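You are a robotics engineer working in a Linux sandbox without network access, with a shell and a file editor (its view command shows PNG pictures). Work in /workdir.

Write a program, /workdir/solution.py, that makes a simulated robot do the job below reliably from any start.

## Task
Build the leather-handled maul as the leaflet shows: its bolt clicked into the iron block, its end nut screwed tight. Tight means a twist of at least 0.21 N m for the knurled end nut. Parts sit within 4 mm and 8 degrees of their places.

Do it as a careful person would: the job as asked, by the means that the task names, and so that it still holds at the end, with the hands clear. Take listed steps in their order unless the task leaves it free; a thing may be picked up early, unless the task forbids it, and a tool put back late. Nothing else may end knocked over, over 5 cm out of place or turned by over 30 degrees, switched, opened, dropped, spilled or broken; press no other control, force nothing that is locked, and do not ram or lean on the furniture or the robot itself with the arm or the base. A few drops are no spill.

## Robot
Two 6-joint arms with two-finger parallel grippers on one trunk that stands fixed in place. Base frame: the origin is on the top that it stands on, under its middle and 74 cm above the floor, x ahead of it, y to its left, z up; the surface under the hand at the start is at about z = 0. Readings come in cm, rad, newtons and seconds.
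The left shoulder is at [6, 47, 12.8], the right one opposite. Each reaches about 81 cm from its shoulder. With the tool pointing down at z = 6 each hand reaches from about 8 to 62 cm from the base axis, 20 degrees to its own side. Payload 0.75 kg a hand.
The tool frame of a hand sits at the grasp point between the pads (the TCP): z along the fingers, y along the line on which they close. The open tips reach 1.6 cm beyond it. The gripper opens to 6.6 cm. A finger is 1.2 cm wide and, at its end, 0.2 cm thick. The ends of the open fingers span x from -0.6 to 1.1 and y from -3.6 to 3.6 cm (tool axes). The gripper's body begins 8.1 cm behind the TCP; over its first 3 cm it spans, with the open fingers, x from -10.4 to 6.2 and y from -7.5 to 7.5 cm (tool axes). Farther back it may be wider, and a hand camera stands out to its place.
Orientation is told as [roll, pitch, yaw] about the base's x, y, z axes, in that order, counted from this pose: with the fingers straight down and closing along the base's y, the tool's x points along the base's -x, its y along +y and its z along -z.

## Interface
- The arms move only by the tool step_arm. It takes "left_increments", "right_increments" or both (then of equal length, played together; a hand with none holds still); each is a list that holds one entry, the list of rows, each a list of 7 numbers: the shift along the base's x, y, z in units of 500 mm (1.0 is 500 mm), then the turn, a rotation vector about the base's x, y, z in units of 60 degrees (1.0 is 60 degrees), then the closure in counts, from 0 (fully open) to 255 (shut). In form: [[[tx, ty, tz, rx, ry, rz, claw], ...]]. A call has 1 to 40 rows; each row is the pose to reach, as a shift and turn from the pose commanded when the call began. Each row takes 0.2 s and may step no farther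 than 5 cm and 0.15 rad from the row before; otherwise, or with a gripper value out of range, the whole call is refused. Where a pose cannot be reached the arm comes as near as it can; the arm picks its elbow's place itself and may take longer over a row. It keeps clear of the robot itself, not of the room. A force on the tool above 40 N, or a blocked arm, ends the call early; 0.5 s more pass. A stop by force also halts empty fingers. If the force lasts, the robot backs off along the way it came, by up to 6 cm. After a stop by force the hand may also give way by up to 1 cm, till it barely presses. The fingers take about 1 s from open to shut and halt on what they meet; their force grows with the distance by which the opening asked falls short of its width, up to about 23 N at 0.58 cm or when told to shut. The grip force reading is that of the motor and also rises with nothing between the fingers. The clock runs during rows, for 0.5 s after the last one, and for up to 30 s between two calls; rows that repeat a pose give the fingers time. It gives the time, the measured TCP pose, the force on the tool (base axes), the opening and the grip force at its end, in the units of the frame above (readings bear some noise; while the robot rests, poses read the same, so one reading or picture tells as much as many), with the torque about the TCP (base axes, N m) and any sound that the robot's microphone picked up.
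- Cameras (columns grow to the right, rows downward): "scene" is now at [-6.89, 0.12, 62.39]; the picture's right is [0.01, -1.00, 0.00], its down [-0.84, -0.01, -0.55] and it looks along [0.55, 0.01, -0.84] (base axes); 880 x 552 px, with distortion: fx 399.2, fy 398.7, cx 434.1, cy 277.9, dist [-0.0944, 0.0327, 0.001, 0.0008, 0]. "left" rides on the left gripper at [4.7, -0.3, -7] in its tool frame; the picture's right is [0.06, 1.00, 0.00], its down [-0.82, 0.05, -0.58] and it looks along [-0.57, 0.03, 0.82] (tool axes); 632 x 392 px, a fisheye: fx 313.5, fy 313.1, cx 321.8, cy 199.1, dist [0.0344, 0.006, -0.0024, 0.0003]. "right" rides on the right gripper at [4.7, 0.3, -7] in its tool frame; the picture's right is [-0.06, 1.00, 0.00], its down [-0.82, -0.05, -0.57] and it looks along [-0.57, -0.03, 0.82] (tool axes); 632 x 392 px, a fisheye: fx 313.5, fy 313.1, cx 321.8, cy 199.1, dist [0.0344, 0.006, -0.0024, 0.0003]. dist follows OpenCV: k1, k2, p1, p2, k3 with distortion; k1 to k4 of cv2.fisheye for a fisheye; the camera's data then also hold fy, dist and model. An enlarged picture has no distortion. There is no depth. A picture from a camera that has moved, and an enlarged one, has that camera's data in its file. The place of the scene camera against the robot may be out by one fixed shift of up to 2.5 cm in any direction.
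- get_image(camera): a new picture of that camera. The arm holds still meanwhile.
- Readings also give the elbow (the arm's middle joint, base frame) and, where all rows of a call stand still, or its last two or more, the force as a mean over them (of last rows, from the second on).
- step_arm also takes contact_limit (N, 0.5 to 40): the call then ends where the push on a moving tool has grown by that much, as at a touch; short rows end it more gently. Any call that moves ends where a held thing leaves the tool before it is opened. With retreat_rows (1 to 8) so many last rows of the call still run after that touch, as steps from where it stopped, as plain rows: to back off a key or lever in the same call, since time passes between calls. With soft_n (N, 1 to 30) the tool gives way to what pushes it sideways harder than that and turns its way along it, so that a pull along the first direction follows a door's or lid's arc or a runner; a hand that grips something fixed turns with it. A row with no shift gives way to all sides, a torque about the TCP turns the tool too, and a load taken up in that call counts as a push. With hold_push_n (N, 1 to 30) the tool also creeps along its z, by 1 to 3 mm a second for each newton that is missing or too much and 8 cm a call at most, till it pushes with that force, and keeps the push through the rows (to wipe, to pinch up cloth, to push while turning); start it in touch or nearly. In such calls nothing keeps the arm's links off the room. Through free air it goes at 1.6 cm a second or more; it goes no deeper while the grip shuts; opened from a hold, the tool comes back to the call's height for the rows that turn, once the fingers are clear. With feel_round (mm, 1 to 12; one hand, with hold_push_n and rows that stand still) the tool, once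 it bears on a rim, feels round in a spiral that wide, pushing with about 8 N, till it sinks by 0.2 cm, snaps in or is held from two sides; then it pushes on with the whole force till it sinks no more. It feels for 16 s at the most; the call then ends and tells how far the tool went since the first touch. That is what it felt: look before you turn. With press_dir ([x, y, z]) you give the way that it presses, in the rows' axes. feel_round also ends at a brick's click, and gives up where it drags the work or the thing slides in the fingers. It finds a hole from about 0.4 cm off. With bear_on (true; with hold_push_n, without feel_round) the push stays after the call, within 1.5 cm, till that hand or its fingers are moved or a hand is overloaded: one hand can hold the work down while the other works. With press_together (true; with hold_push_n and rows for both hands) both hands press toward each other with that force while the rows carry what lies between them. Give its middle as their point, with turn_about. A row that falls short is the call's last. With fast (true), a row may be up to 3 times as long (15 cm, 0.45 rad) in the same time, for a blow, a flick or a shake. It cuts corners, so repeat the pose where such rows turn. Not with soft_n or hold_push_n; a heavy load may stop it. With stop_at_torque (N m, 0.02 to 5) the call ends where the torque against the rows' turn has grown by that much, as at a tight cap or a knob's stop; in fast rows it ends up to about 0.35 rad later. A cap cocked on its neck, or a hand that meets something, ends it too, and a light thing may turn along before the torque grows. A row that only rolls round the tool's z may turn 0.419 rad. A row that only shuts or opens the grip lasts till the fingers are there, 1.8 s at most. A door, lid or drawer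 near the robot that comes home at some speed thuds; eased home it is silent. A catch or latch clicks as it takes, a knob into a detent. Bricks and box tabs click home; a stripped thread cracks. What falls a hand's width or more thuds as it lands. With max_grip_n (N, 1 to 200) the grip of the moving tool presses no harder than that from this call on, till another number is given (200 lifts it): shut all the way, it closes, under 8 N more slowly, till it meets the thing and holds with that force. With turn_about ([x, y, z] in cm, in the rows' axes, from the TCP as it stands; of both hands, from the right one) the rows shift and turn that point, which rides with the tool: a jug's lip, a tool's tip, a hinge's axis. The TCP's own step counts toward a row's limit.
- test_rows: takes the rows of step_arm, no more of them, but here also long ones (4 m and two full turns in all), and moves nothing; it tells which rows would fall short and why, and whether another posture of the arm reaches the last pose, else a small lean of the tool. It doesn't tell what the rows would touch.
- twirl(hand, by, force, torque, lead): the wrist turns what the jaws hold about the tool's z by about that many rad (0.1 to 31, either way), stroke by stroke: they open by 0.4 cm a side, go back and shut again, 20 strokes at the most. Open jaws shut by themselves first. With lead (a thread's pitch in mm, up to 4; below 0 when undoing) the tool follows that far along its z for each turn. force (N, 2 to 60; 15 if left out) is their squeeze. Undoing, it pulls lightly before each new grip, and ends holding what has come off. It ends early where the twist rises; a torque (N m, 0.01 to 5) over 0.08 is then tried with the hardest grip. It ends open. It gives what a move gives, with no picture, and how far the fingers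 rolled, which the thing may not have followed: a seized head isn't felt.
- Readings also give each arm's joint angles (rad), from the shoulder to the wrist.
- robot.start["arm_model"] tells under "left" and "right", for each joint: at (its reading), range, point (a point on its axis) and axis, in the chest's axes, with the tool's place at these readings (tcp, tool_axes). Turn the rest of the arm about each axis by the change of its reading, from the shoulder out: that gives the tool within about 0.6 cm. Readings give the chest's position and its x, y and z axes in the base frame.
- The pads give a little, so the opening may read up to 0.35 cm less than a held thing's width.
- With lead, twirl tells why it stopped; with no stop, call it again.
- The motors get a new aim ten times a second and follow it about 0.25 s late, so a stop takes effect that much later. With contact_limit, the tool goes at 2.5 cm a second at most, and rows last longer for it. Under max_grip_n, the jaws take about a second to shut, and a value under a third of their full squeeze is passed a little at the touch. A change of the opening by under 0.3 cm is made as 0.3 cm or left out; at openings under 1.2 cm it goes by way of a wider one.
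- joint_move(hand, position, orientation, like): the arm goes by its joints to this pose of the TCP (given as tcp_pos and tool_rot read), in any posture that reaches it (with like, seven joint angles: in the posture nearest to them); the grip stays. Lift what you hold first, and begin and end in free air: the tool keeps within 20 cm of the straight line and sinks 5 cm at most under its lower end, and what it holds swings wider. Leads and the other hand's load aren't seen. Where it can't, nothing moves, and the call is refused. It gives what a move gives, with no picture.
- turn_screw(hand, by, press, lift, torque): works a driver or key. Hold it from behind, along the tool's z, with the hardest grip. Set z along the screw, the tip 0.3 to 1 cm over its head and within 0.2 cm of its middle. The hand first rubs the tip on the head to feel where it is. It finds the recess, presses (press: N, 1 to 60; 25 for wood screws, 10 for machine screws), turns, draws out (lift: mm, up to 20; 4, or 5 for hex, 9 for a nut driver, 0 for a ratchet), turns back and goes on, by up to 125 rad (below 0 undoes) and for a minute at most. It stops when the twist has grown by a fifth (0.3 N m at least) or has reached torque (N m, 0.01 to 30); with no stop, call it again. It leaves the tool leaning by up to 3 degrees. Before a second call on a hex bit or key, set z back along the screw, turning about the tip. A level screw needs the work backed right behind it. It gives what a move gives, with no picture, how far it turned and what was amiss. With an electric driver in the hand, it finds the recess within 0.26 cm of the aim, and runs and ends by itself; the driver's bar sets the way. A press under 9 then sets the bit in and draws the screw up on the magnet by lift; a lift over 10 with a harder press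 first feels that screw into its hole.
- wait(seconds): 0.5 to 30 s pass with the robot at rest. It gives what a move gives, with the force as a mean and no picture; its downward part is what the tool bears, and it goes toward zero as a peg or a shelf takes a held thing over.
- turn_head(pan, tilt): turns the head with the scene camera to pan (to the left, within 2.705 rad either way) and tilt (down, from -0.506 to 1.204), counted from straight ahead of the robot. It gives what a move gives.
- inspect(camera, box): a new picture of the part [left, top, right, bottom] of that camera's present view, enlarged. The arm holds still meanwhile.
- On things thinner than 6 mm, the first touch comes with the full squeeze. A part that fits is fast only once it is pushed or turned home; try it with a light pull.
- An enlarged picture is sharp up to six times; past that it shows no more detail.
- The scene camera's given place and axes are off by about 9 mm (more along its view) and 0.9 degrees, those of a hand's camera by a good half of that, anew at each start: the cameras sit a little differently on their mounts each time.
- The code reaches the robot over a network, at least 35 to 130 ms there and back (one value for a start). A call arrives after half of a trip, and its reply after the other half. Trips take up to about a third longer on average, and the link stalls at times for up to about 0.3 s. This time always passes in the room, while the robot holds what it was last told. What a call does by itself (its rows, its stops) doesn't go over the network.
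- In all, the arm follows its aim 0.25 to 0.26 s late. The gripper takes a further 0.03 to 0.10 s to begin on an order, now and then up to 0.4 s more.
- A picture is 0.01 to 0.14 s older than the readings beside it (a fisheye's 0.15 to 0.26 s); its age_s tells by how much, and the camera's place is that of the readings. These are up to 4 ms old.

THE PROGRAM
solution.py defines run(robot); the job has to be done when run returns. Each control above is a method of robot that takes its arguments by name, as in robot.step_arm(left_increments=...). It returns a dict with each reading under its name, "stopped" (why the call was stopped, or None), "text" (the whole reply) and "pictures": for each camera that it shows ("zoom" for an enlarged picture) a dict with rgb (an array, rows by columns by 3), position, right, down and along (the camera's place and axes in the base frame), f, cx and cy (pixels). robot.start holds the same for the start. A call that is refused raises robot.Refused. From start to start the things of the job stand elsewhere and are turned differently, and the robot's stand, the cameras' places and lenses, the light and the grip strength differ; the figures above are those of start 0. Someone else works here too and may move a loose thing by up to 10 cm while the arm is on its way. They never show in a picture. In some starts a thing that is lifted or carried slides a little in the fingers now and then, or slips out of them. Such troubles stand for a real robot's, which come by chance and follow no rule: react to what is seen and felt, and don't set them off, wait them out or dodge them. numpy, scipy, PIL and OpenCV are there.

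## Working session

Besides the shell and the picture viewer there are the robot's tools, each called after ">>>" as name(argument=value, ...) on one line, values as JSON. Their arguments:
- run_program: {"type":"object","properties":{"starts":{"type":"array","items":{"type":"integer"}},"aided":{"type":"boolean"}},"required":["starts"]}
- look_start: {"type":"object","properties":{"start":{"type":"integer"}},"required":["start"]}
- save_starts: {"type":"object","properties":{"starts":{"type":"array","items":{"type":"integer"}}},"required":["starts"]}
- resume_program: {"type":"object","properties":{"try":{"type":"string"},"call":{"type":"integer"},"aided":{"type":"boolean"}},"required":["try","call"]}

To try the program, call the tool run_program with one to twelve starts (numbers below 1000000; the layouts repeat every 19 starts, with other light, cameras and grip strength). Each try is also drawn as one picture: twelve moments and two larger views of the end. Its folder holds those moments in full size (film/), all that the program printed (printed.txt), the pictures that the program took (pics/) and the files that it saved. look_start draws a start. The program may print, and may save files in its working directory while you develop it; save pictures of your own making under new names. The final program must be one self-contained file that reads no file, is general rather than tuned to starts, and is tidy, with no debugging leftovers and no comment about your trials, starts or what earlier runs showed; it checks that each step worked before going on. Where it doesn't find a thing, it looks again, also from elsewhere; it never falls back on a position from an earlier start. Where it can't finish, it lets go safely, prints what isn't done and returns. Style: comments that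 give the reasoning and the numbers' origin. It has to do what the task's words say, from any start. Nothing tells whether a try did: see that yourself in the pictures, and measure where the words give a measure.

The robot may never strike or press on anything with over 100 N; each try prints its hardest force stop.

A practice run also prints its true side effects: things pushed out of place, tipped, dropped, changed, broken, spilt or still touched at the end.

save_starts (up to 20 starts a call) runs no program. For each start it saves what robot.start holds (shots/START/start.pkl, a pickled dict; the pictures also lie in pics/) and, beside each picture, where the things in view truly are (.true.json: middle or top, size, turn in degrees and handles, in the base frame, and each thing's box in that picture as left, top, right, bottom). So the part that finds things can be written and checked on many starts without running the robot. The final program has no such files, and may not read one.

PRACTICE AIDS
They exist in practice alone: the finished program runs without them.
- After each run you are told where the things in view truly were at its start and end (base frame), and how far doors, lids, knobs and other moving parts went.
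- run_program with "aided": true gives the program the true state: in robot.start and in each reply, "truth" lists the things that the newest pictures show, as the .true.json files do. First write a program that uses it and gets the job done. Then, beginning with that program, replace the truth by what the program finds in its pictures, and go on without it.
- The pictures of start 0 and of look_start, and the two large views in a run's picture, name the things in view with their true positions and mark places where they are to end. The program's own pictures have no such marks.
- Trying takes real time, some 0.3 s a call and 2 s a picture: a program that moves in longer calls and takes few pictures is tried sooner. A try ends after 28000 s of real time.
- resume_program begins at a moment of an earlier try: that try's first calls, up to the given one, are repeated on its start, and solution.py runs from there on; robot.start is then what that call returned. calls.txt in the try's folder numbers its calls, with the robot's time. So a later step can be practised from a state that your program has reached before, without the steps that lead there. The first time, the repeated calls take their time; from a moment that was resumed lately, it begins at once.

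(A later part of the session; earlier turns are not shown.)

```bash
cd /workdir; sed -n 1,430p solution.py
```

```text
"""Builds the leather-handled maul of the leaflet.

The head finds the block and the parts. Each hand then looks at the block from
several sides, which tells by how much its joint readings are out. The bolt is
pressed into the block till it clicks. One hand takes each part in turn to the
bolt's tip, where its own camera and the other hand's line it up, and slides it
down; the other hand checks that it is in its place. Last, the fingertips run
the nut down and tighten it in strokes, while the wrist feels the twist.

Things are found by fitting their outlines to the edges in enlarged pictures.
After any trouble the hands get clear, all is looked for anew, parts that have
fallen too, and the step is done again.
"""

from contextlib import suppress
from copy import copy
from itertools import permutations, product

import cv2
import numpy as np
from scipy.spatial import ConvexHull
from scipy.spatial.transform import Rotation

# ------------------------------------------------------------------ geometry
# Lengths are in cm, angles in rad; a pose is a 4 x 4 matrix.

UP = np.array([0.0, 0.0, 1.0])
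FINGERS_DOWN = np.diag([-1.0, 1.0, -1.0])  # tool axes at roll = pitch = yaw = 0


def unit(v):
    return np.asarray(v, float) / np.linalg.norm(v, axis=-1, keepdims=True)


def rotation(vector):
    return cv2.Rodrigues(np.array(vector, float))[0]


def rotation_vector(matrix):
    return Rotation.from_matrix(matrix).as_rotvec()


def wrap(angle, period=2 * np.pi):
    return (angle + period / 2) % period - period / 2


def frame(place=(0, 0, 0), axes=np.eye(3)):
    u, _, vt = np.linalg.svd(axes)  # readings are rounded: make the axes square
    pose = np.eye(4)
    pose[:3, :3], pose[:3, 3] = u @ vt, place
    return pose


def apply(pose, points):
    return np.asarray(points, float) @ pose[:3, :3].T + pose[:3, 3]


def moved(pose, shift=(0, 0, 0), turn=(0, 0, 0), about=None):
    """The pose turned about a point (its own origin if none), then shifted."""
    about = pose[:3, 3] if about is None else about
    spin = rotation(turn)
    return frame(about + spin @ (pose[:3, 3] - about) + shift, spin @ pose[:3, :3])


def difference(start, end):
    """The shift and the turn, six numbers, that take one pose to another."""
    return np.r_[end[:3, 3] - start[:3, 3], rotation_vector(end[:3, :3] @ start[:3, :3].T)]


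def hand_axes(heading, tilt):
    """Jaws level; the fingers lean by `tilt` from straight down toward `heading`."""
    return rotation(heading * UP) @ rotation([0, -tilt, 0]) @ FINGERS_DOWN


def yaw_of(pose):
    return np.arctan2(pose[1, 0] - pose[0, 1], pose[0, 0] + pose[1, 1])


def heading_of(pose):
    """Of a hand with its jaws level."""
    return np.arctan2(-pose[0, 1], pose[1, 1])


def lean_of(pose):
    return np.arccos(np.clip(pose[2, 2], -1, 1))


def hidden_by(solids, eye, points):
    """Which points lie in or behind any of the convex solids (corner points, margin)."""
    hidden = np.zeros(len(points), bool)
    for corners, margin in solids:
        planes = ConvexHull(corners).equations
        at_eye = planes[:, :3] @ eye + planes[:, 3] - margin
        slope = (points - eye) @ planes[:, :3].T
        crossing = -at_eye / np.where(np.abs(slope) < 1e-9, 1e-9, slope)
        enter = np.where(slope < 0, crossing, 0).max(1)
        leave = np.where(slope >= 0, crossing, 1).min(1)
        hidden |= np.maximum(enter, 0) < np.minimum(leave, 1)
    return hidden


def apply_each(poses, point):
    return poses[..., :3, :3] @ point + poses[..., :3, 3]


# -------------------------------------------------------------------- shapes
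# A shape gives its visible edges, as points and tangents in its own frame,
# for an eye in that frame and a spacing of the points.


class Turned:
    """A turned shape about z; the profile (r, z) runs anticlockwise round its section."""

    def __init__(self, profile, grooves=()):
        self.profile = np.array(profile, float)
        self.grooves = grooves
        self.radius = self.profile[:, 0].max()
        self.bottom, self.height = self.profile[:, 1].min(), self.profile[:, 1].max()

    def raised(self, by):
        return Turned(self.profile + (0, by), np.add(self.grooves, by))

    def corners(self):
        around = np.linspace(0, 2 * np.pi, 20, endpoint=False)
        return np.array([(r * np.cos(a), r * np.sin(a), z) for r, z in self.profile for a in around])

    def edges(self, eye, step):
        sides = np.diff(self.profile, axis=0)
        normals = unit(np.c_[sides[:, 1], -sides[:, 0]])
        distance, bearing = np.hypot(eye[0], eye[1]), np.arctan2(eye[1], eye[0])
        circles = [(self.radius, z, [(1, 0)]) for z in self.grooves]
        for k in range(1, len(self.profile) - 1):
            r, z = self.profile[k]
            upper = z > (self.bottom + self.height) / 2
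            in_bore = normals[k - 1:k + 1, 0].min() < -0.1
            if not in_bore or (eye[2] > self.height if upper else eye[2] < self.bottom):
                circles.append((r, z, normals[k - 1:k + 1]))
        points, tangents = [np.empty((0, 3))], [np.empty((0, 3))]
        for r, z, faces in circles:  # a circle shows where one of its two faces does
            count = max(16, int(2 * np.pi * r / step))
            a = (np.arange(count) + 0.5) * 2 * np.pi / count
            a = a[np.any([out * (distance * np.cos(a) - r) + up * (eye[2] - z) > 0
                          for out, up in faces], axis=0)] + bearing
            points.append(np.c_[r * np.cos(a), r * np.sin(a), np.full(len(a), z)])
            tangents.append(np.c_[-np.sin(a), np.cos(a), 0 * a])
        for (r, z), side, (out, up) in zip(self.profile, sides, normals):  # flanks, where the sight grazes
            count = int(np.hypot(*side) / step)
            grazing = (r - up * (eye[2] - z) / max(out, 1e-6)) / max(distance, 1e-6)
            if out > 0.3 and count >= 2 and abs(grazing) < 1:
                along = (r, z) + np.outer((np.arange(count) + 0.5) / count, side)
                for a in bearing + np.arccos(grazing) * np.array([1, -1]):
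                    section = np.array([[np.cos(a), np.sin(a), 0], UP])
                    points.append(along @ section)
                    tangents.append(np.tile(unit(side) @ section, (count, 1)))
        return np.vstack(points), np.vstack(tangents)


class Lines:
    """Straight edges that show from wherever the eye is."""

    def __init__(self, segments):
        self.segments = np.array(segments, float)

    def edges(self, _eye, step):
        points, tangents = [], []
        for a, b in self.segments:
            count = max(2, int(np.linalg.norm(b - a) / step))
            points.append(a + np.outer((np.arange(count) + 1) / (count + 1), b - a))
            tangents.append(np.tile(unit(b - a), (count, 1)))
        return np.vstack(points), np.vstack(tangents)


class Prism:
    """A hexagonal prism that stands on z = 0, with a corner on x."""

    def __init__(self, flats, height):
        self.foot, self.height = hexagon(flats, 0).segments, height

    def corners(self):
        return np.vstack([self.foot[:, 0], self.foot[:, 0] + self.height * UP])

    def edges(self, eye, step):
        middles, rise = self.foot.mean(1), self.height * UP
        facing = ((eye - middles) * middles).sum(1) > 0
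        upright = [(a, a + rise) for a in self.foot[facing | np.roll(facing, 1), 0]]
        rims = [*self.foot[facing | (eye[2] < 0)], *self.foot[facing | (eye[2] > self.height)] + rise]
        return Lines(upright + rims).edges(eye, step)


class Group:
    """Shapes in one frame; a solid one hides the edges of those listed before it."""

    def __init__(self, *shapes):
        self.shapes = shapes

    def edges(self, eye, step):
        points, tangents = np.empty((0, 3)), np.empty((0, 3))
        for shape in self.shapes:
            if not isinstance(shape, Lines):
                shown = ~hidden_by([(shape.corners(), -0.01)], eye, points)
                points, tangents = points[shown], tangents[shown]
            new = shape.edges(eye, step)
            points, tangents = np.vstack([points, new[0]]), np.vstack([tangents, new[1]])
        return points, tangents


def bored(outside, bore=0.53, grooves=()):
    """A turned part with a through hole, whose mouths are chamfered by 0.6 mm."""
    top = outside[-1][1]
    return Turned([(bore, 0.07), (bore, 0.06), (bore + 0.06, 0), *outside,
                   (bore + 0.06, top), (bore, top - 0.06), (bore, top - 0.07)], grooves)


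def tube(radius, height, chamfer, **options):
    return bored([(radius - chamfer, 0), (radius, chamfer),
                  (radius, height - chamfer), (radius - chamfer, height)], **options)


def hexagon(flats, z):
    """A hexagon with a corner on x."""
    corners = [(flats / 3 ** 0.5 * np.cos(a), flats / 3 ** 0.5 * np.sin(a), z)
               for a in np.arange(7) * np.pi / 3]
    return Lines(list(zip(corners, corners[1:])))


# -------------------------------------------------------------------- vision


def camera_pose(picture):
    return frame(picture['position'], np.array([picture['right'], picture['down'], picture['along']]).T)


class View:
    """A picture with its lens, taken from `pose` (the pose it came with, if none)."""

    def __init__(self, picture, pose=None):
        self.rgb = np.asarray(picture['rgb'])
        self.focal = np.array([picture['f'], picture.get('fy', picture['f'])])
        self.centre = np.array([picture['cx'], picture['cy']])
        self.lens = picture.get('model')
        self.distortion = np.array(picture.get('dist', []), float)
        self.pose = camera_pose(picture) if pose is None else pose
        self.smoothed = {}

    @property
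    def eye(self):
        return self.pose[:3, 3]

    def project(self, points):
        local = (np.asarray(points, float) - self.eye) @ self.pose[:3, :3]
        if self.lens == 'fisheye':
            off_axis = np.maximum(np.hypot(local[..., 0], local[..., 1]), 1e-9)
            angle = np.arctan2(off_axis, local[..., 2])
            bent = angle * np.polyval([*self.distortion[::-1], 1], angle ** 2)
            flat = local[..., :2] * (bent / off_axis)[..., None]
        else:
            flat = local[..., :2] / np.maximum(local[..., 2:], 1e-3)
            if len(self.distortion):
                k1, k2, p1, p2, k3 = self.distortion
                x, y = flat[..., 0], flat[..., 1]
                r2 = np.minimum(x * x + y * y, 4.0)  # the polynomial holds only within the picture
                gain = np.polyval([k3, k2, k1, 1], r2)
                flat = np.stack([x * gain + 2 * p1 * x * y + p2 * (r2 + 2 * x * x),
                                 y * gain + 2 * p2 * x * y + p1 * (r2 + 2 * y * y)], -1)
        return flat * self.focal + self.centre

    def inside(self, pixels, margin=3):
        size = np.array(self.rgb.shape[1::-1])
        return ((pixels > margin) & (pixels < size - 1 - margin)).all(-1)

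    def reduced(self, share):
        """A smaller copy of an enlarged view."""
        (fx, fy), (cx, cy) = self.focal * share, (self.centre + 0.5) * share - 0.5
        rgb = cv2.resize(self.rgb, None, fx=share, fy=share, interpolation=cv2.INTER_AREA)
        return View({'rgb': rgb, 'f': fx, 'fy': fy, 'cx': cx, 'cy': cy}, self.pose)

    def smooth(self, blur):
        """The blurred logarithm of the picture: an edge is as strong in shade as in light."""
        if blur not in self.smoothed:
            self.smoothed[blur] = cv2.GaussianBlur(np.log(self.rgb.astype(np.float32) + 25), (0, 0), blur)
        return self.smoothed[blur]


def sample(image, pixels):
    """The image at an array of pixel places (rows, columns, 2)."""
    return cv2.remap(image, np.asarray(pixels, np.float32), None, cv2.INTER_LINEAR,
                     borderMode=cv2.BORDER_REPLICATE)


EDGE_STEP = 0.12  # a step in log brightness that counts as half an edge; well above the grain


class Outline:
    """The edges of a shape as a view should show them, a point every few pixels."""

    def __init__(self, view, shape, pose, spacing, solids=(), border=3):
        eye = apply(np.linalg.inv(pose), view.eye)
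        pixel = np.linalg.norm(eye) / view.focal[0]
        points, tangents = shape.edges(eye, spacing * pixel)
        points, tangents = apply(pose, points), tangents @ pose[:3, :3].T
        shown = view.inside(view.project(points), border) & ~hidden_by(solids, view.eye, points)
        self.view, self.points = view, points[shown]
        self.pixels = view.project(self.points)
        along = (view.project(self.points + 1e-3 * tangents[shown]) - self.pixels) / 1e-3
        self.lengths = np.linalg.norm(along, axis=1) * spacing * pixel ** 2  # cm across the sight
        self.along = unit(along + 1e-9)
        self.across = self.along[:, ::-1] * (1, -1)

    def sensitivity(self, about):
        """Pixels that each point moves across its edge for a shift and a turn of the shape."""
        shift = np.stack([((self.view.project(self.points + 1e-3 * axis) - self.pixels) * self.across).sum(1)
                          for axis in np.eye(3)], 1) / 1e-3
        return np.c_[shift, np.cross(self.points - about, shift)]

    def edges_near(self, reach):
        """Offsets (pixels) and strengths (0 to 1) of the picture's edges across each point."""
        blur = 1.0 if reach < 6 else 1.5
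        half = int(np.ceil(2 * reach / blur)) + 2
        offsets = np.arange(-half, half + 1) * blur / 2
        line = self.pixels[:, None] + offsets[:, None] * self.across[:, None]
        values = sum(sample(self.view.smooth(blur), line + k * blur * self.along[:, None])
                     for k in (-1.5, 0, 1.5)) / 3
        slope = 2.5 * np.linalg.norm(values[:, 2:] - values[:, :-2], axis=2)  # 2.5: a step's peak = its height
        before, here, after = slope[:, :-2], slope[:, 1:-1], slope[:, 2:]
        vertex = np.clip(0.5 * (before - after) / np.minimum(before - 2 * here + after, -1e-9), -0.5, 0.5)
        peak = (here > before) & (here >= after)
        return offsets[2:-2] + vertex * blur / 2, peak * here ** 2 / (here ** 2 + EDGE_STEP ** 2)


def edge_tensor(view, blur):
    """Squares and product of the picture's slopes along its rows and columns."""
    gx, gy = (cv2.Sobel(view.smooth(blur), cv2.CV_32F, *order, scale=2.5 * blur / 8) for order in ((1, 0), (0, 1)))
    return np.dstack([(gx * gx).sum(2), (gx * gy).sum(2), (gy * gy).sum(2)])


def agreement(tensor, across):
    """0 to 1: how clearly there is an edge, and one that runs the expected way."""
    right = (tensor[..., 0] * across[..., 0] ** 2 + 2 * tensor[..., 1] * across[..., 0] * across[..., 1]
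             + tensor[..., 2] * across[..., 1] ** 2)
    wrong = tensor[..., 0] + tensor[..., 2] - right
    return right / (right + 6 * wrong + EDGE_STEP ** 2)


def search(view, shape, pose, reach, depth=0.0, solids=(), count=3):
    """The few best matches for the pose, shifted by up to `reach` across the sight and `depth` along it."""
    outline = Outline(view, shape, pose, 9, solids)
    if len(outline.points) < 8:
        return [pose]
    sight = outline.points.mean(0) - view.eye
    distance = np.linalg.norm(sight)
    right = unit(np.cross(view.pose[:3, 1], sight))
    plane = np.array([right, np.cross(sight, right) / distance])
    pixel = distance / view.focal[0]
    blur = max(2.0, round(reach / pixel / 30, 1))  # a wide search goes in coarser steps
    steps = np.arange(-reach, reach + 1e-6, 0.9 * blur * pixel)
    grid = np.stack(np.meshgrid(steps, steps), -1).reshape(-1, 2)
    grid = grid[np.hypot(*grid.T) <= reach] @ plane
    spread = np.sqrt(outline.pixels.var(0).sum())
    layers = min(10, int(depth / distance * spread / blur))  # from one to the next the outline grows by the blur
    tensor, thin = edge_tensor(view, blur), slice(None, None, len(outline.points) // 100 + 1)
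    shifts, scores = [], []
    for farther in np.arange(-layers, layers + 1) * depth / max(layers, 1):
        shifts.append(grid + (grid + sight) * farther / distance)
        pixels = view.project(outline.points[thin] + shifts[-1][:, None])
        scores.append((agreement(sample(tensor, pixels), outline.across[thin]) * view.inside(pixels)).mean(1))
    shifts, scores, across = np.vstack(shifts), np.concatenate(scores), np.tile(grid, (len(scores), 1))
    poses, best = [], scores.max()
    while len(poses) < count and scores.max() > 0.6 * best:
        poses.append(moved(pose, shifts[scores.argmax()]))
        scores[np.linalg.norm(across - across[scores.argmax()], axis=1) < 3 * blur * pixel] = -1
    return poses or [pose]


class Fit:
    """The pose at which a shape's edges lie on the picture's.

    `slack` is how far the given pose may be out (a shift and a turn: six
    numbers, or a covariance). `support` is the share of the edges that the
    picture bears out: 0.5 to 0.8 for the right thing, about 0.3 by chance.
    `evidence` is their length beyond that chance, `covariance` what remains
    uncertain. `reaches` are the pixels within which each round looks for edges.
    """

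    def __init__(self, view, shape, pose, slack, solids=(), reaches=(8, 4, 2.5)):
        prior = np.linalg.inv(np.diag(np.square(slack)) if np.ndim(slack) == 1 else slack)
        self.pose, self.support, self.evidence, self.covariance = pose, 0.0, 0.0, np.linalg.inv(prior)
        for reach in reaches:
            outline = Outline(view, shape, self.pose, 4, solids)
            if len(outline.points) < 8:
                self.support = self.evidence = 0.0
                return
            offsets, strengths = outline.edges_near(reach)
            sensitivity = outline.sensitivity(self.pose[:3, 3])
            pull, step = prior @ difference(self.pose, pose), np.zeros(6)
            for width in np.repeat([reach / 2.5, reach / 3.5], 4):
                # Each point leans on the edges near it; one with none near counts for nothing.
                weights = strengths * np.exp(-0.5 * ((offsets - (sensitivity @ step)[:, None]) / width) ** 2)
                total = weights.sum(1)
                target = (weights * offsets).sum(1) / (total + 1e-9)
                weighted = sensitivity.T * total / (total + 0.25) / (6 * width ** 2)  # 6: neighbours err together
                information = weighted @ sensitivity + prior
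                step = np.linalg.solve(information, weighted @ target + pull)
            left = offsets - (sensitivity @ step)[:, None]
            borne_out = (strengths * np.exp(-0.5 * (left / max(width, 1.0)) ** 2)).max(1)
            self.support, self.evidence = borne_out.mean(), (borne_out - 0.3) @ outline.lengths
            self.pose, self.covariance = moved(self.pose, step[:3], step[3:]), np.linalg.inv(information)


def find(view, shape, pose, slack, reach, depth=0.0, solids=(), reaches=(8, 4, 2.5)):
    """The best fit from a search round the pose. After a wide search it may lie on the wrong one of
    two close edges, so a weak fit is followed by a fine search."""
    fits = [Fit(view, shape, start, slack, solids, reaches)
            for start in search(view, shape, pose, reach, depth, solids)]
    best = max(fits, key=lambda fit: fit.support)
    if 0.25 < best.support < 0.6 and reach > 0.5:
        fits += [Fit(view, shape, start, slack, solids, reaches[1:])
                 for start in search(view, shape, best.pose, 0.35, min(depth, 1.0), solids)]
    return max(fits, key=lambda fit: fit.support)


# ---------------------------------------------------------------------- arms

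JOINTS = [0, 1, 3, 4, 5, 6]  # the third of the seven readings is no joint
FULL_OPENING = 6.6
# Friction leaves each joint this far behind its command (rad), as read after moves both ways.
FRICTION_LAG = np.array([2.5, 11.0, 8.0, 3.0, 2.5, 3.0]) * 1e-3
STIFFNESS = np.array([130.0, 265, 227, 65, 140, 15])  # N m/rad: the force readings against the joints' give
WRIST_FRICTION = 0.04  # N m: what the last joint's torque reads when it turns freely
SAG = 0.3e-3  # rad by which a joint sinks for each cm that the hand's weight stands out from it
FINGER_END = np.array([0.4, 0.0, 1.575])  # midway between the fingertips, tool axes
```

```bash
cd /workdir && cat src/40_arm.py
```

```text
# ---------------------------------------------------------------------- arms

JOINTS = [0, 1, 3, 4, 5, 6]  # the third of the seven readings is no joint
FULL_OPENING = 6.6
# Friction leaves each joint this far behind its command (rad), as read after moves both ways.
FRICTION_LAG = np.array([2.5, 11.0, 8.0, 3.0, 2.5, 3.0]) * 1e-3
STIFFNESS = np.array([130.0, 265, 227, 65, 140, 15])  # N m/rad: the force readings against the joints' give
WRIST_FRICTION = 0.04  # N m: what the last joint's torque reads when it turns freely
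SAG = 0.3e-3  # rad by which a joint sinks for each cm that the hand's weight stands out from it
FINGER_END = np.array([0.4, 0.0, 1.575])  # midway between the fingertips, tool axes
TIP_CORNER = np.array([0.887, 0.0, 1.575])  # the tips' corner on the camera's side: the lowest of a leaning hand


class Trouble(Exception):
    """A step didn't work out."""


def closure(opening):
    return float(np.clip(255 * (1 - opening / FULL_OPENING), 0, 255))


def finger_corner(opening, side, back, camera_side, outer):
    """A point on a finger's long edge, `back` from its tip; the tapers are measured in pictures."""
    x = TIP_CORNER[0] + 0.204 * back if camera_side else -0.088 - 0.362 * back
    y = opening / 2 + (0.205 + 0.42 * back if outer else 0.1 * back)
    return x, side * y, TIP_CORNER[2] - back


def finger_corners(opening, side, backs):
    return np.array([finger_corner(opening, side, back, camera_side, outer)
                     for back in backs for camera_side in (0, 1) for outer in (0, 1)])


def finger_edges(opening):
    """The three edges of each finger that the hand's camera sees against the room."""
    ends = (((0, 0, 0), (4.5, 0, 0)), ((0, 0, 0), (0, 1, 0)), ((0, 1, 1), (4, 1, 1)))
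    return Lines([[finger_corner(opening, side, *end) for end in pair] for side in (1, -1) for pair in ends])


def hand_balls(opening):
    """Balls (x, y, z, radius) that fill the hand as it is specified: fingers, rail, camera, housing and wrist."""
    fingers = np.vstack([finger_corners(opening, side, (0, 1.5, 3, 5, 7)) for side in (1, -1)])
    rail = [(x, y, -8.5, 1.7) for x in (-1.2, 1.2) for y in (-6.2, -3.1, 0, 3.1, 6.2)]
    body = [(4.95, 0, -8.3, 1.35), (-9.2, 0, -10.9, 3.0), (-4.5, 0, -10.5, 2.0),
            (0, 0, -13, 3.2), (0, 0, -17, 3.2), (0, 0, -20, 3.8)]
    return np.vstack([np.c_[fingers, np.zeros(len(fingers))], rail, body])


class Arm:
    """One arm: where its hand truly is, and how to bring it somewhere.

    The joint readings are off by constant angles, `offsets`; poses given to
    or by an arm are true ones, joint angles are those that it reads.
    """

    def __init__(self, robot, side, arms):
        self.robot, self.side, self.arms = robot, side, arms
        start = robot.start
        model = start['arm_model'][side]
        chest = frame(start['chest position'], np.array(start['chest axes']).T)
        self.axes = unit(np.array(model['axis'])[JOINTS]) @ chest[:3, :3].T
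        self.points = apply(chest, np.array(model['point'])[JOINTS])
        self.shoulder = self.points[1]
        self.twists = np.zeros((6, 4, 4))
        self.twists[:, :3, :3] = [np.cross(np.eye(3), axis) for axis in self.axes]
        self.twists[:, :3, 3] = np.cross(self.points, self.axes)
        self.home = np.array(model['at'])[JOINTS]
        self.home_pose = chest @ frame(model['tcp'], np.array(model['tool_axes']).T)
        self.limits = np.array(model['range'])[JOINTS].T + [[0.04], [-0.04]]  # with room for the lag
        self.offsets = np.zeros(6)
        self.read(start)
        self.command = self.joints.copy()
        self.bias = np.zeros(6)  # where the joints rest against their command, friction and sag apart
        self.lag = FRICTION_LAG
        self.anchored, self.mounted = False, False
        self.clicked = False
        self.claw = 0.0
        self.strain = np.zeros(6)  # how far the command lies beyond the joints so as to push
        self.load = np.empty((0, 4))  # balls that fill what the hand holds, tool axes
        self.wide = View(start['pictures'][side])
        read_axes = Rotation.from_euler('xyz', start[side + '_tool_rot']).as_matrix() @ FINGERS_DOWN
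        self.mount = np.linalg.inv(frame(start[side + '_tcp_pos'], read_axes)) @ self.wide.pose

    def read(self, reply):
        self.joints = np.array(reply[self.side + '_joint angles'])[JOINTS]
        self.opening = reply[self.side + '_finger_gap']
        self.torque = np.array(reply[self.side + '_ft_torque'])

    # -- kinematics

    def links(self, angles):
        """How each link has moved from its home pose, for one or many sets of true angles."""
        change = (angles - self.home)[..., None, None]
        links = np.eye(4) + np.sin(change) * self.twists + (1 - np.cos(change)) * (self.twists @ self.twists)
        for j in range(1, 6):
            links[..., j, :, :] = links[..., j - 1, :, :] @ links[..., j, :, :]
        return links

    def pose_at(self, joints):
        return self.links(joints + self.offsets)[..., 5, :, :] @ self.home_pose

    @property
    def pose(self):
        return self.pose_at(self.joints)

    def jacobian(self, joints, point):
        links = self.links(joints + self.offsets)
        axes = np.einsum('jab,jb->ja', links[:, :3, :3], self.axes)
        points = np.einsum('jab,jb->ja', links[:, :3, :3], self.points) + links[:, :3, 3]
        return np.vstack([np.cross(axes, point - points).T, axes.T])

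    def bearing(self, place):
        return np.arctan2(place[1] - self.shoulder[1], place[0] - self.shoulder[0])

    def solve(self, pose, near=None):
        """Joint readings for a pose, or None. The wrist always bends the same way, and never
        by under 0.2 rad: when it is straight, a small move swings two joints round."""
        joints = np.array(self.home if near is None else near, float)
        weight = np.array([1, 1, 1, 20, 20, 20.0])  # a turn counts by the hand's length
        for _ in range(80):
            here = self.pose_at(joints)
            error = weight * difference(here, pose)
            if np.abs(error).max() < 2e-3:
                break
            jacobian = weight[:, None] * self.jacobian(joints, here[:3, 3])
            step = np.linalg.solve(jacobian.T @ jacobian + 0.3 * np.eye(6), jacobian.T @ error)
            joints += step * min(1, 0.4 / np.abs(step).max())
        else:
            return None
        if joints[4] < 0:
            joints[3:] = (joints + self.offsets)[3:] * (1, -1, 1) + (np.pi, 0, np.pi) - self.offsets[3:]
        joints = wrap(joints)
        inside = (joints > self.limits[0]).all() and (joints < self.limits[1]).all()
        return joints if inside and joints[4] > 0.2 and joints[2] < 2.95 else None

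    def line(self, end, start=None, about=None):
        """Joint readings along a straight move of the TCP, or of a point that rides with it."""
        path = [self.joints if start is None else start]
        begin = self.pose_at(path[0])
        about = begin[:3, 3] if about is None else about
        turn = difference(begin, end)[3:]
        shift = apply(end @ np.linalg.inv(begin), about) - about
        count = int(max(np.linalg.norm(shift) / 1.5, np.linalg.norm(turn) / 0.06)) + 1
        for share in np.arange(1, count + 1) / count:
            joints = self.solve(moved(begin, share * shift, share * turn, about), path[-1])
            if joints is None or np.abs(joints - path[-1]).max() > 0.5:
                return None
            path.append(joints)

    def balls(self, joints, opening=None):
        """Balls that fill the forearm, the hand and its load, for many sets of joint readings."""
        links = self.links(np.atleast_2d(joints) + self.offsets)
        forearm = np.linspace(self.points[2], self.points[4], 7)[:-1]
        hand = np.vstack([hand_balls(self.opening if opening is None else opening), self.load])
        groups = (links[:, 2], forearm), (links[:, 5], apply(self.home_pose, hand[:, :3]))
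        centres = np.concatenate([np.einsum('nab,kb->nka', link[:, :3, :3], points) + link[:, None, :3, 3]
                                  for link, points in groups], 1)
        return centres, np.r_[np.full(len(forearm), 4.0), hand[:, 3]]

    def fingers(self, margin):
        """The fingers as solids that hide things from a camera."""
        return [(apply(self.pose, finger_corners(self.opening, side, (0, 7))), margin) for side in (1, -1)]

    # -- motion

    def follow(self, path, speed=3.0, opening=None, touching=False, push=(0, 0, 0), **options):
        """Runs along joint readings at `speed` cm a row, easing in and out; gives the reply.

        Each joint is commanded its friction lag beyond where it is to go, so
        that it gets there. What then remains is taken as the arm's sag, unless
        the hand is `touching` something. `push` is a force for the fingertips to end with.
        """
        if opening is not None:
            self.claw = closure(opening)
        poses = self.pose_at(path)
        steps = np.array([difference(a, b) for a, b in zip(poses, poses[1:])])
        # A row's limits are 5 cm and 0.15 rad; 1.3 is the peak speed of the easing over the mean.
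        cost = np.max([np.linalg.norm(steps[:, :3], axis=1) / speed, np.linalg.norm(steps[:, 3:], axis=1) / 0.11,
                       np.abs(np.diff(path, axis=0)).max(1) / 0.16], axis=0)
        marks = np.r_[0, np.cumsum(cost + 1e-9)]
        time = np.linspace(0, 1, int(1.3 * marks[-1]) + 2)[1:]
        eased = (time - 0.3 * np.sin(2 * np.pi * time) / (2 * np.pi)) * marks[-1]
        aims = np.array([np.interp(eased, marks, column) for column in path.T]).T
        # A command that merely lies lower would also push sideways; this one pushes just as asked.
        strain = push @ self.jacobian(path[-1], apply(poses[-1], FINGER_END))[:3] / 100 / STIFFNESS
        sags = [self.sag(path[0]), self.sag(path[-1])]
        place, way, commands = self.joints, np.zeros(6), [self.command - self.strain]
        for aim, share in zip(aims, eased / marks[-1]):
            moves = np.abs(aim - place) > 3e-4
            way, place = np.where(moves, np.sign(aim - place), way), np.where(moves, aim, place)
            middle = place - self.bias - (1 - share) * sags[0] - share * sags[1]
            kept = np.clip(commands[-1], middle - self.lag, middle + self.lag)
            commands.append(np.where(moves, middle + way * self.lag, kept))
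        # Two rows at rest let the arm arrive; a sideways push builds up slowly, over five more.
        slow = 5 * bool(np.any(push[:2]))
        commands = commands[1:] + commands[-1:] * (2 + slow)
        shares = np.interp(np.arange(len(commands)), [-1, 2 + slow], [0, 1])[:, None]
        commands, self.strain = list(commands + shares * strain + (1 - shares) * self.strain), strain
        for first in range(0, len(commands), 40):
            reply = self.send(commands[first:first + 40], **options)
            if reply['stopped']:
                return reply
        note('    moved', self.side[0], 'miss', (self.joints - path[-1]) * 1e3, 'way', way, difference(poses[-1], self.pose)[:3], 'F', reply[self.side + '_wrist_force'])
        if not touching:
            # A fast move ends anywhere in the friction's play, so it teaches less.
            miss = (self.joints - path[-1]) * np.abs(way) * (0.5 if speed < 2 else 0.2)
            self.bias = self.bias + miss
            self.lag = np.clip(self.lag - 0.4 * way * miss, 0.6 * FRICTION_LAG, 1.7 * FRICTION_LAG)
        return reply

    def sag(self, joints):
        """Of each joint under the hand's weight, whose middle is 11.5 cm behind the TCP."""
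        return -SAG * self.jacobian(joints, apply(self.pose_at(joints), (-1.5, 0, -11.5)))[2]

    def anchor(self):
        """Makes the command known. Rows count from it, and at the start or after a stop it can only
        be guessed; joint_move sets it outright. Needs free air."""
        command = self.joints - self.sag(self.joints)
        pose = self.pose_at(command - self.offsets)
        angles = Rotation.from_matrix(pose[:3, :3] @ FINGERS_DOWN).as_euler('xyz')
        try:
            reply = self.robot.joint_move(hand=self.side, position=pose[:3, 3].tolist(), orientation=angles.tolist(),
                                          like=np.insert(command, 2, 0).tolist())
        except self.robot.Refused:
            return
        self.command, self.bias, self.anchored = command, np.zeros(6), True
        self.heed(reply)

    def send(self, commands, **options):
        """Has the arm run through commands for its joints, a row each."""
        poses = self.pose_at(np.array([self.command, *commands]) - self.offsets)  # as the robot reckons them
        units = np.repeat([50.0, np.radians(60)], 3)
        rows = [[*map(float, difference(poses[0], pose) / units), self.claw] for pose in poses[1:]]
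        try:
            reply = self.robot.step_arm(**{self.side + '_increments': [rows]}, **options)
        except self.robot.Refused as refusal:
            self.lose_command()
            raise Trouble(str(refusal))
        self.command = commands[-1]
        self.heed(reply)
        return reply

    def heed(self, reply):
        """Takes in a reply; a move that fell short counts as stopped."""
        for arm in self.arms.values():
            arm.read(reply)
        self.clicked |= 'snap' in (reply.get('heard') or '')  # the microphone's word for a catch that takes
        if not reply['stopped'] and 'out of reach' in reply['text']:
            reply['stopped'] = 'the %s arm fell short' % self.side
        if reply['stopped']:
            self.lose_command()

    def lose_command(self):
        """A call that stopped or fell short leaves the command about where the arm rests."""
        self.command, self.anchored, self.strain = self.joints - self.bias - self.sag(self.joints), False, np.zeros(6)

    def grip(self, opening, **options):
        self.claw = closure(opening)
        return self.send([self.command] * 2, **options)

    # -- the hand's camera

    def look(self, points, margin):
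        """An enlarged view of the points and `margin` cm around them."""
        self.wide.pose = self.pose @ self.mount
        pixels = self.wide.project(points)
        size = np.array(self.wide.rgb.shape[1::-1])
        if not self.wide.inside(pixels.mean(0), -20):
            raise Trouble('the %s camera does not face what it is to look at' % self.side)
        pad = margin * self.wide.focal[0] / np.linalg.norm(np.mean(points, 0) - self.wide.eye)
        low, high = np.maximum(pixels.min(0) - pad, 0), np.minimum(pixels.max(0) + pad, size)
        half = np.clip((high - low).max() / 2, size[0] / 12, size[1] / 2 - 1)  # sharp up to six times
        middle = np.clip((low + high) / 2, half, size - half)
        box = [int(v) for v in (*(middle - half), *(middle + half))]
        return View(self.robot.inspect(camera=self.side, box=box)['pictures']['zoom'], self.wide.pose)

    def find_mount(self, picture):
        """Places the camera on the hand by the fingers in its picture."""
        fit = find(View(picture, self.mount), finger_edges(self.opening), np.eye(4),
                   [0.4] * 3 + [0.008] * 3, reach=1.4, depth=2.5, reaches=(10, 6, 4, 2.5))
        note('mount', self.side, fit.support, fit.pose[:3, 3])
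        if fit.support > 0.7:
            self.mount, self.mounted = np.linalg.inv(fit.pose) @ self.mount, True
```

```bash
cd /workdir && cat src/55_survey.py src/60_room.py
```

```text
# -------------------------------------------------------------------- survey


def on_level(view, pixel, height):
    """Where the sight through a pixel of an enlarged picture meets a height."""
    sight = ((pixel - view.centre) / view.focal) @ view.pose[:3, :2].T + view.pose[:3, 2]
    return view.eye + sight * (height - view.eye[2]) / sight[..., 2:]


def colour_round(view, pose, radius, height):
    """The median colour on a circle about the pose's axis."""
    around = np.linspace(0, 2 * np.pi, 40, endpoint=False)
    circle = apply(pose, np.c_[radius * np.cos(around), radius * np.sin(around), 0 * around + height])
    return np.median(sample(view.rgb, view.project(circle)[None])[0], axis=0) + 1.0


def ground_of(view, kind, pose):
    """The height of what a part stands on and the brightness that a tray would have there."""
    red, green, blue = colour_round(view, pose, max(kind.radius, 1.4) + 0.8, 0)
    wood = kind is BLOCK or red / blue > 1.4  # the wood is twice as red as blue, and 1.6 times as bright as a tray
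    return (0.0, green / 1.6) if wood else (TRAY_FLOOR, green)


def colour_error(view, kind, pose):
    """How far the part's top is from its kind's colour; 1 is what light and cameras can do."""
    red, green, blue = colour_round(view, pose, *kind.face)
    seen = red / green, green / blue, green / ground_of(view, kind, pose)[1]
    return np.linalg.norm(np.log(np.divide(seen, kind.colour)) / (0.16, 0.25, 0.5))


def edge_maps(view, blur):
    """For each of twelve directions, how clearly an edge runs across it; with a wide blank border."""
    tensor = edge_tensor(view, blur)
    return np.array([np.pad(agreement(tensor, np.array([np.cos(a), np.sin(a)])), 160)
                     for a in np.arange(12) * np.pi / 12], np.float32)


def likely_places(view, maps, shape, count, pose=np.eye(4), level=TRAY_FLOOR, spacing=6):
    """Shifts of a pose to `level` at which the picture's edges suit the shape: (score, shift), the best first."""
    rows, columns = view.rgb.shape[:2]
    scores, tile, pad = np.zeros((rows, columns), np.float32), 110, (maps.shape[1] - rows) // 2
    for top, left in np.mgrid[:rows:tile, :columns:tile].reshape(2, -1).T:  # within a tile the outline hardly changes
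        area = scores[top:top + tile, left:left + tile]
        middle = np.array([left, top]) + np.array(area.shape[::-1]) // 2
        outline = Outline(view, shape, moved(pose, on_level(view, middle, level)), spacing, border=-pad)
        ways = np.round(np.arctan2(*outline.across.T[::-1]) / np.pi * len(maps)).astype(int) % len(maps)
        corners = np.clip(np.round(outline.pixels - middle), -pad, pad).astype(int) + (left + pad, top + pad)
        for way, (x, y) in zip(ways, corners):
            area += maps[way, y:y + area.shape[0], x:x + area.shape[1]] / len(ways)
    places = []
    while len(places) < count and scores.max() > 0.25:
        pixel = [int(v) for v in np.unravel_index(scores.argmax(), scores.shape)[::-1]]
        places.append((scores.max(), on_level(view, pixel, level)))
        cv2.circle(scores, pixel, 3 * spacing + 2, 0, -1)
    return places


def things_in(view, maul):
    """What looks like a standing part in an enlarged view from above: (score, thing), the best first."""
    maps, found = edge_maps(view, 1.7), []
    kinds = list(dict.fromkeys(KINDS))
    for shape in dict.fromkeys(kind.shape for kind in kinds):
        alike = [kind for kind in kinds if kind.shape is shape]
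        shape = maul.shape if maul and BLOCK in alike else shape
        for _, place in likely_places(view, maps, shape, 3 + 3 * len(alike)):
            fit = Fit(view, shape, frame(place), [1.5] * 3 + [0.01, 0.01, 1e-3],
                      reaches=(12, 8, 4, 2.5) if alike[0] is BLOCK else (4, 3, 2.5))
            error, kind = min(((colour_error(view, kind, fit.pose), kind) for kind in alike), key=lambda e: e[0])
            floor = ground_of(view, kind, fit.pose)[0]
            # How far off it is by its size, over how far by the table: the head's height is out by up to 5 %.
            scale = (view.eye[2] - fit.pose[2, 3]) / (view.eye[2] - floor)
            score = fit.support - 0.05 * error ** 2 - 0.05 * ((scale - 0.99) / 0.04) ** 2
            if score > 0.5 and view.inside(view.project(Thing(kind, fit.pose).points()), -25).all():
                found.append((score, scale, kind, on_level(view, view.project(fit.pose[:3, 3]), floor)))
    found.sort(key=lambda entry: -entry[0])
    # What the five clearest things agree on is the head's own error in height; it is taken out of every place.
    nearer = (1 - np.median([entry[1] for entry in found[:5]] + [1.0])) * np.array([1, 1, 0])
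    return [(score, Thing(kind, frame(place + nearer * (view.eye - place)))) for score, _, kind, place in found]


def changes_in(view, earlier):
    """A picture, 0 to 1, of where a view from the head differs from an earlier one of the same spot."""
    pixels = np.moveaxis(np.mgrid[:view.rgb.shape[0], :view.rgb.shape[1]][::-1], 0, 2)
    before = sample(earlier.smooth(2.5), earlier.project(on_level(view, pixels, 0) + earlier.eye - view.eye))
    changed = np.abs(view.smooth(2.5) - before).max(2) > EDGE_STEP
    return cv2.GaussianBlur(changed.astype(np.float32), (0, 0), 6)


def ways_to_lie(kind):
    """Poses of a part with its middle at the origin and its axis in all directions, its ends 0.6 cm apart."""
    step = 0.6 / np.hypot(kind.bare.radius, kind.bare.height / 2)
    most = np.pi / 2 if kind.reversible else np.pi
    leans = np.radians([0, 80, 92, 104]) if kind is BOLT else np.linspace(0, most, int(most / step) + 2)
    return [frame(axes=rotation([lean * np.cos(yaw), lean * np.sin(yaw), 0])) @ frame(-kind.bare.height / 2 * UP)
            for lean in leans
            for yaw in np.linspace(0, 2 * np.pi, int(2 * np.pi * np.sin(lean) / step) + 1, endpoint=False)]


def fallen_in(view, kind, allowed, solids=()):
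    """Where an enlarged view shows a part, lying any way, at a place `allowed`: (merit, fit), the best first."""
    centre = kind.bare.height / 2 * UP
    alike = [other for other in KINDS if other.shape is kind.shape]

    def merit(fit):
        """The evidence, less for hanging in the air (a bigger thing looks so) or lying in the table."""
        by_colour = min(alike, key=lambda other: colour_error(view, other, fit.pose))
        if by_colour is not kind or not allowed(apply(fit.pose, centre)):
            return -np.inf
        evidence, lowest = fit.evidence, kind.ground(fit.pose)
        if kind is BOLT:  # its head counts more, or any two long edges would do
            heads = [fit.pose @ frame(axes=rotation(yaw * UP)) for yaw in (0, 0.35, 0.7)]
            evidence += 4 * max(Fit(view, HEAD, head, [0.1] * 6, solids, (4, 2.5)).evidence for head in heads)
        return evidence - 2 * max(0, lowest - 0.9) - 4 * max(0, -0.4 - lowest)

    def spread_out(ranked, count, per_place):
        """The first few poses; those within 1.5 cm of each other differ by 16 degrees at least."""
        chosen = []
        for pose in ranked:
            near = [other for other in chosen if np.linalg.norm(apply(other, centre) - apply(pose, centre)) < 1.5]
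            is_new = all(other[:3, 2] @ pose[:3, 2] < 0.96 for other in near)
            if is_new and len(chosen) < count and len(near) < per_place:
                chosen.append(pose)
        return chosen

    ground = on_level(view, np.array(view.rgb.shape[1::-1]) / 2, 2.0)
    small = view.reduced(7 * np.linalg.norm(ground - view.eye) / view.focal[0])  # 7 pixels a cm
    maps, starts, found = edge_maps(small, 1.2), [], []
    for pose in ways_to_lie(kind):
        places = likely_places(small, maps, kind.bare, 12, pose, TRAY_FLOOR - kind.ground(pose), 4)
        starts += [(score, moved(pose, place)) for score, place in places if allowed(place)]
    poses = spread_out([pose for _, pose in sorted(starts, key=lambda start: -start[0])], 60, 12)
    for _ in range(3):  # shadows and highlights mislead the small copy, so the best are tried again a little turned
        fits = [Fit(view, kind.bare, start, [0.7] * 3 + [0.15] * 3, solids, (8, 5, 3, 2.5))
                for pose in poses for start in search(view, kind.bare, pose, 0.7, 0, solids, 2)]
        if kind is BOLT:  # its whole length tells it from a tray's rim, and head from tip
            fits = [Fit(view, WHOLE_BOLT, fit.pose, [0.3] * 3 + [0.05] * 3, solids) for fit in fits]
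        found = sorted(found + [(merit(fit), fit) for fit in fits], key=lambda entry: -entry[0])
        best = spread_out([fit.pose for _, fit in found], 4, 2)
        poses = [moved(pose, turn=turn * pose[:3, axis], about=apply(pose, centre))
                 for pose in best for axis in (0, 1) for turn in (0.15, -0.15)]
        if kind is BOLT and best:  # and its head may be anywhere along the line that was found
            poses += [best[0] @ frame(along * UP, way) for along in range(-10, 25) for way in (np.eye(3), FINGERS_DOWN)]
    return [(merit, fit) for merit, fit in found if merit > 0]


def seen_twice(kind, looks):
    """The best fit that shows in one place from two sides, as no drawing or reflection does; None if there is none.

    Each look is a list of (merit, fit, eye). The fit is moved to where the two sights cross.
    """
    best, most = None, 0.0
    for first, second in permutations(looks, 2):
        for (merit, fit, eye), (other_merit, other, other_eye) in product(first, second):
            middles = np.array([Thing(kind, each.pose, False).middle for each in (fit, other)])
            along = np.array([np.outer(sight, sight) for sight in unit(middles - (eye, other_eye))])
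            # A look is good to 2 mm across its sight; along it, the thinner the part the worse.
            weights = (np.eye(3) - along) / 0.2 ** 2 + along * (kind.radius / 0.7) ** 2
            misses = np.linalg.solve(weights.sum(0), np.einsum('nab,nb->a', weights, middles)) - middles
            misfit = np.einsum('na,nab,nb', misses, weights, misses)
            if merit >= other_merit and misfit < 12 and merit + other_merit - 0.1 * misfit > most:
                best, most = copy(fit), merit + other_merit - 0.1 * misfit
                best.pose = moved(fit.pose, misses[0])
    return best


# ------------------------------------------------------- calibration and paths


class Calibration:
    """Finds the joints' offsets and the cameras' turn from looks at standing parts.

    Every part stands upright at a known height, and the block stays in one
    place; the offsets are those with which all looks agree on that.
    """

    def __init__(self, arms):
        self.arms = list(arms.values())
        self.looks = []
        self.turns = np.zeros((2, 3))  # of each camera about the fingertips, which fixed its place

    def add(self, arm, fit, height, block=False):
        """Takes in a look at a part that stands at `height`, and corrects the fit by what it has taught."""
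        seen = np.linalg.inv(arm.pose @ arm.mount) @ fit.pose
        # 1 mm and 0.3 degrees: what constant offsets leave unexplained.
        noise = fit.covariance[:5, :5] + np.diag([0.1, 0.1, 0.1, 0.005, 0.005]) ** 2
        self.looks.append((self.arms.index(arm), arm.joints, seen, noise, height, block))
        for _ in range(3):
            self.improve()
        fit.pose = arm.pose @ arm.mount @ seen

    def forget_landmark(self):
        self.looks = [(*look[:-1], False) for look in self.looks]

    def improve(self):
        """One Gauss-Newton step for 2 x 6 offsets, 2 x 3 camera turns and the block's x and y."""
        # Six offsets of 0.04 rad make the 2 to 6 degrees by which a hand is out; a camera is by half a degree.
        spread = np.r_[np.full(12, 0.04), np.full(6, 0.008), 100, 100]
        information = np.diag(spread ** -2.0)
        gradient = -information @ np.r_[self.arms[0].offsets, self.arms[1].offsets, self.turns.ravel(), 0, 0]
        poses = [self.arms[i].pose_at(joints) @ self.arms[i].mount @ seen for i, joints, seen, *_ in self.looks]
        blocks = [pose[:2, 3] for pose, look in zip(poses, self.looks) if look[-1]]
        middle = np.median(blocks, 0) if blocks else np.zeros(2)
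        for pose, (i, joints, _, noise, height, block) in zip(poses, self.looks):
            arm, tool = self.arms[i], self.arms[i].pose_at(joints)
            error = np.r_[pose[:3, 3] - (*middle, height), np.cross(UP, pose[:3, 2])[:2]]
            jacobian = np.zeros((5, 20))
            jacobian[:, 6 * i:6 * i + 6] = arm.jacobian(joints, pose[:3, 3])[:5]
            lever = np.cross(tool[:3, :3].T, pose[:3, 3] - apply(tool, FINGER_END)).T
            jacobian[:, 12 + 3 * i:15 + 3 * i] = np.vstack([lever, tool[:2, :3]])
            jacobian[:2, 18:] = -np.eye(2)
            rows = slice(0 if block else 2, 5)
            weight = np.linalg.inv(noise[rows, rows])
            weight /= 1 + error[rows] @ weight @ error[rows] / 25  # a look that is far out counts less
            information += jacobian[rows].T @ weight @ jacobian[rows]
            gradient -= jacobian[rows].T @ weight @ error[rows]
        step = np.linalg.solve(information, gradient)
        for i, arm in enumerate(self.arms):
            turn = step[12 + 3 * i:15 + 3 * i]
            arm.offsets = arm.offsets + step[6 * i:6 * i + 6]
            arm.mount = moved(arm.mount, turn=turn, about=FINGER_END)
            self.turns[i] += turn


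def to_pillar(points, middle, radius, top):
    """The distance of points from an upright cylinder; below zero inside it."""
    beside, above = np.linalg.norm(points[..., :2] - middle, axis=-1) - radius, points[..., 2] - top
    return np.hypot(np.maximum(beside, 0), np.maximum(above, 0)) + np.minimum(np.maximum(beside, above), 0)


def to_line(points, start, end):
    share = np.clip(((points - start) * (end - start)).sum(-1) / ((end - start) ** 2).sum(-1), 0, 1)
    return np.linalg.norm(points - start - share[..., None] * (end - start), axis=-1)


class Room:
    """What stands about, and the ways past it."""

    def __init__(self, arms):
        self.arms = arms
        self.things = []
        self.clear_to = 0.0  # the leaflet stands behind the farthest thing, and leans back from there
        self.random = np.random.default_rng(0)

    def widen(self, thing):
        """Takes the table to be free up to a tray's margin behind a thing."""
        self.clear_to = max(self.clear_to, *(middle[0] + radius + 2.5 for middle, radius, _ in thing.pillars()))

    def gaps(self, arm, path, opening=None, without=(), floor=TRAY_RIM):
        """The room (cm) between the arm and each obstacle, at each point of a path.

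        The fingers and their load may go down to `floor`.
        The last column is the robot's own body, from which it keeps away by
        itself: it would stop short. Its sizes are those that test_rows shows.
        """
        path = np.atleast_2d(path)
        centres, radii = arm.balls(path, opening)
        low = (radii == 0) | (np.arange(len(radii)) >= len(radii) - len(arm.load))
        gaps = [centres[..., 2] - np.where(low, floor, TRAY_RIM),  # the table
                to_pillar(centres, (0, 0), 5.5, 3)]  # the foot of the head's mast
        for thing in self.things:
            if thing not in without:
                gaps += [to_pillar(centres, *pillar) for pillar in thing.pillars()]
        if self.clear_to:
            gaps.append(self.clear_to + 0.3 * centres[..., 2] - centres[..., 0])
        for other in self.arms.values():
            if other is not arm:
                others, sizes = other.balls(other.joints)
                others, sizes = others[0, sizes > 0], sizes[sizes > 0]
                gaps.append((np.linalg.norm(centres[:, :, None] - others, axis=3) - sizes).min(2))
        as_read = arm.balls(path - arm.offsets, opening)[0]
        elbows = apply_each(arm.links(path)[:, 1], arm.points[2])[:, None]
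        # The arm's foot, the box behind that, and the upper arm.
        own = np.min([to_pillar(as_read, arm.shoulder[:2], 11.2, 7.9),
                      to_pillar(as_read, arm.shoulder[:2] - (14.5, 0), 7.1, 7.9),
                      to_line(as_read, arm.shoulder, 0.25 * arm.shoulder + 0.75 * elbows) - 4.8], axis=0)
        own[:, :6] = np.inf  # these are no obstacles to the forearm, whose balls come first
        mast = to_line(as_read, np.array([5.7, 0, 0]), np.array([-14.7, 0, 50])) - 0.6
        gaps.append(np.minimum(own, mast))
        return (np.array(gaps) - radii).min(2).T

    def allows(self, arm, pose, margin):
        joints = arm.solve(pose)
        return joints is not None and self.gaps(arm, joints).min() > margin

    def route(self, arm, goal):
        """A path of joint readings to `goal` that keeps 3 cm from each obstacle, or failing that less.
        Near its ends it may be as close to one as they are."""
        start = arm.joints
        ends = self.gaps(arm, [start, goal])

        def through(*stops):
            return np.vstack([start] + [np.linspace(a, b, int(np.abs(b - a).max() / 0.04) + 2)[1:]
                                        for a, b in zip(stops, stops[1:])])

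        def margin_of(path):
            gone = np.cumsum(np.r_[0, np.linalg.norm(np.diff(arm.pose_at(path)[:, :3, 3], axis=0), axis=1)])[:, None]
            gaps = self.gaps(arm, path)
            excused = gaps > np.minimum(ends[0] + 0.15 * gone, ends[1] + 0.15 * (gone[-1] - gone)) - 0.3
            gaps[:, -1] *= 1.5
            return np.where(excused, np.inf, gaps).min()

        def raised(joints, by):
            higher = arm.solve(moved(arm.pose_at(joints), by * UP), joints)
            return joints if higher is None or np.abs(higher - joints).max() > 2 else higher

        heights = arm.pose_at(np.array([start, goal]))[:, 2, 3]
        plans = [(start, goal)] + [(start, raised(start, max(0, top - heights[0])),
                                    raised(goal, max(0, top - heights[1])), goal) for top in (12, 18, 24, 30, 35)]
        for size in np.linspace(0.15, 0.7, 80):  # failing those, by way of a posture picked at random
            _, up, down, _ = plans[self.random.integers(1, 6)]
            via = np.clip((up + down) / 2 + self.random.normal(0, size, 6), *arm.limits)
            via[4] = max(via[4], 0.3)
            plans.append((start, up, via, down, goal))
        best, widest = None, 0.7
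        for plan in plans:
            path = through(*plan)
            margin = margin_of(path)
            if margin > widest + 0.2:
                best, widest = path, margin
            if widest > 2.8:
                break
        return best
```

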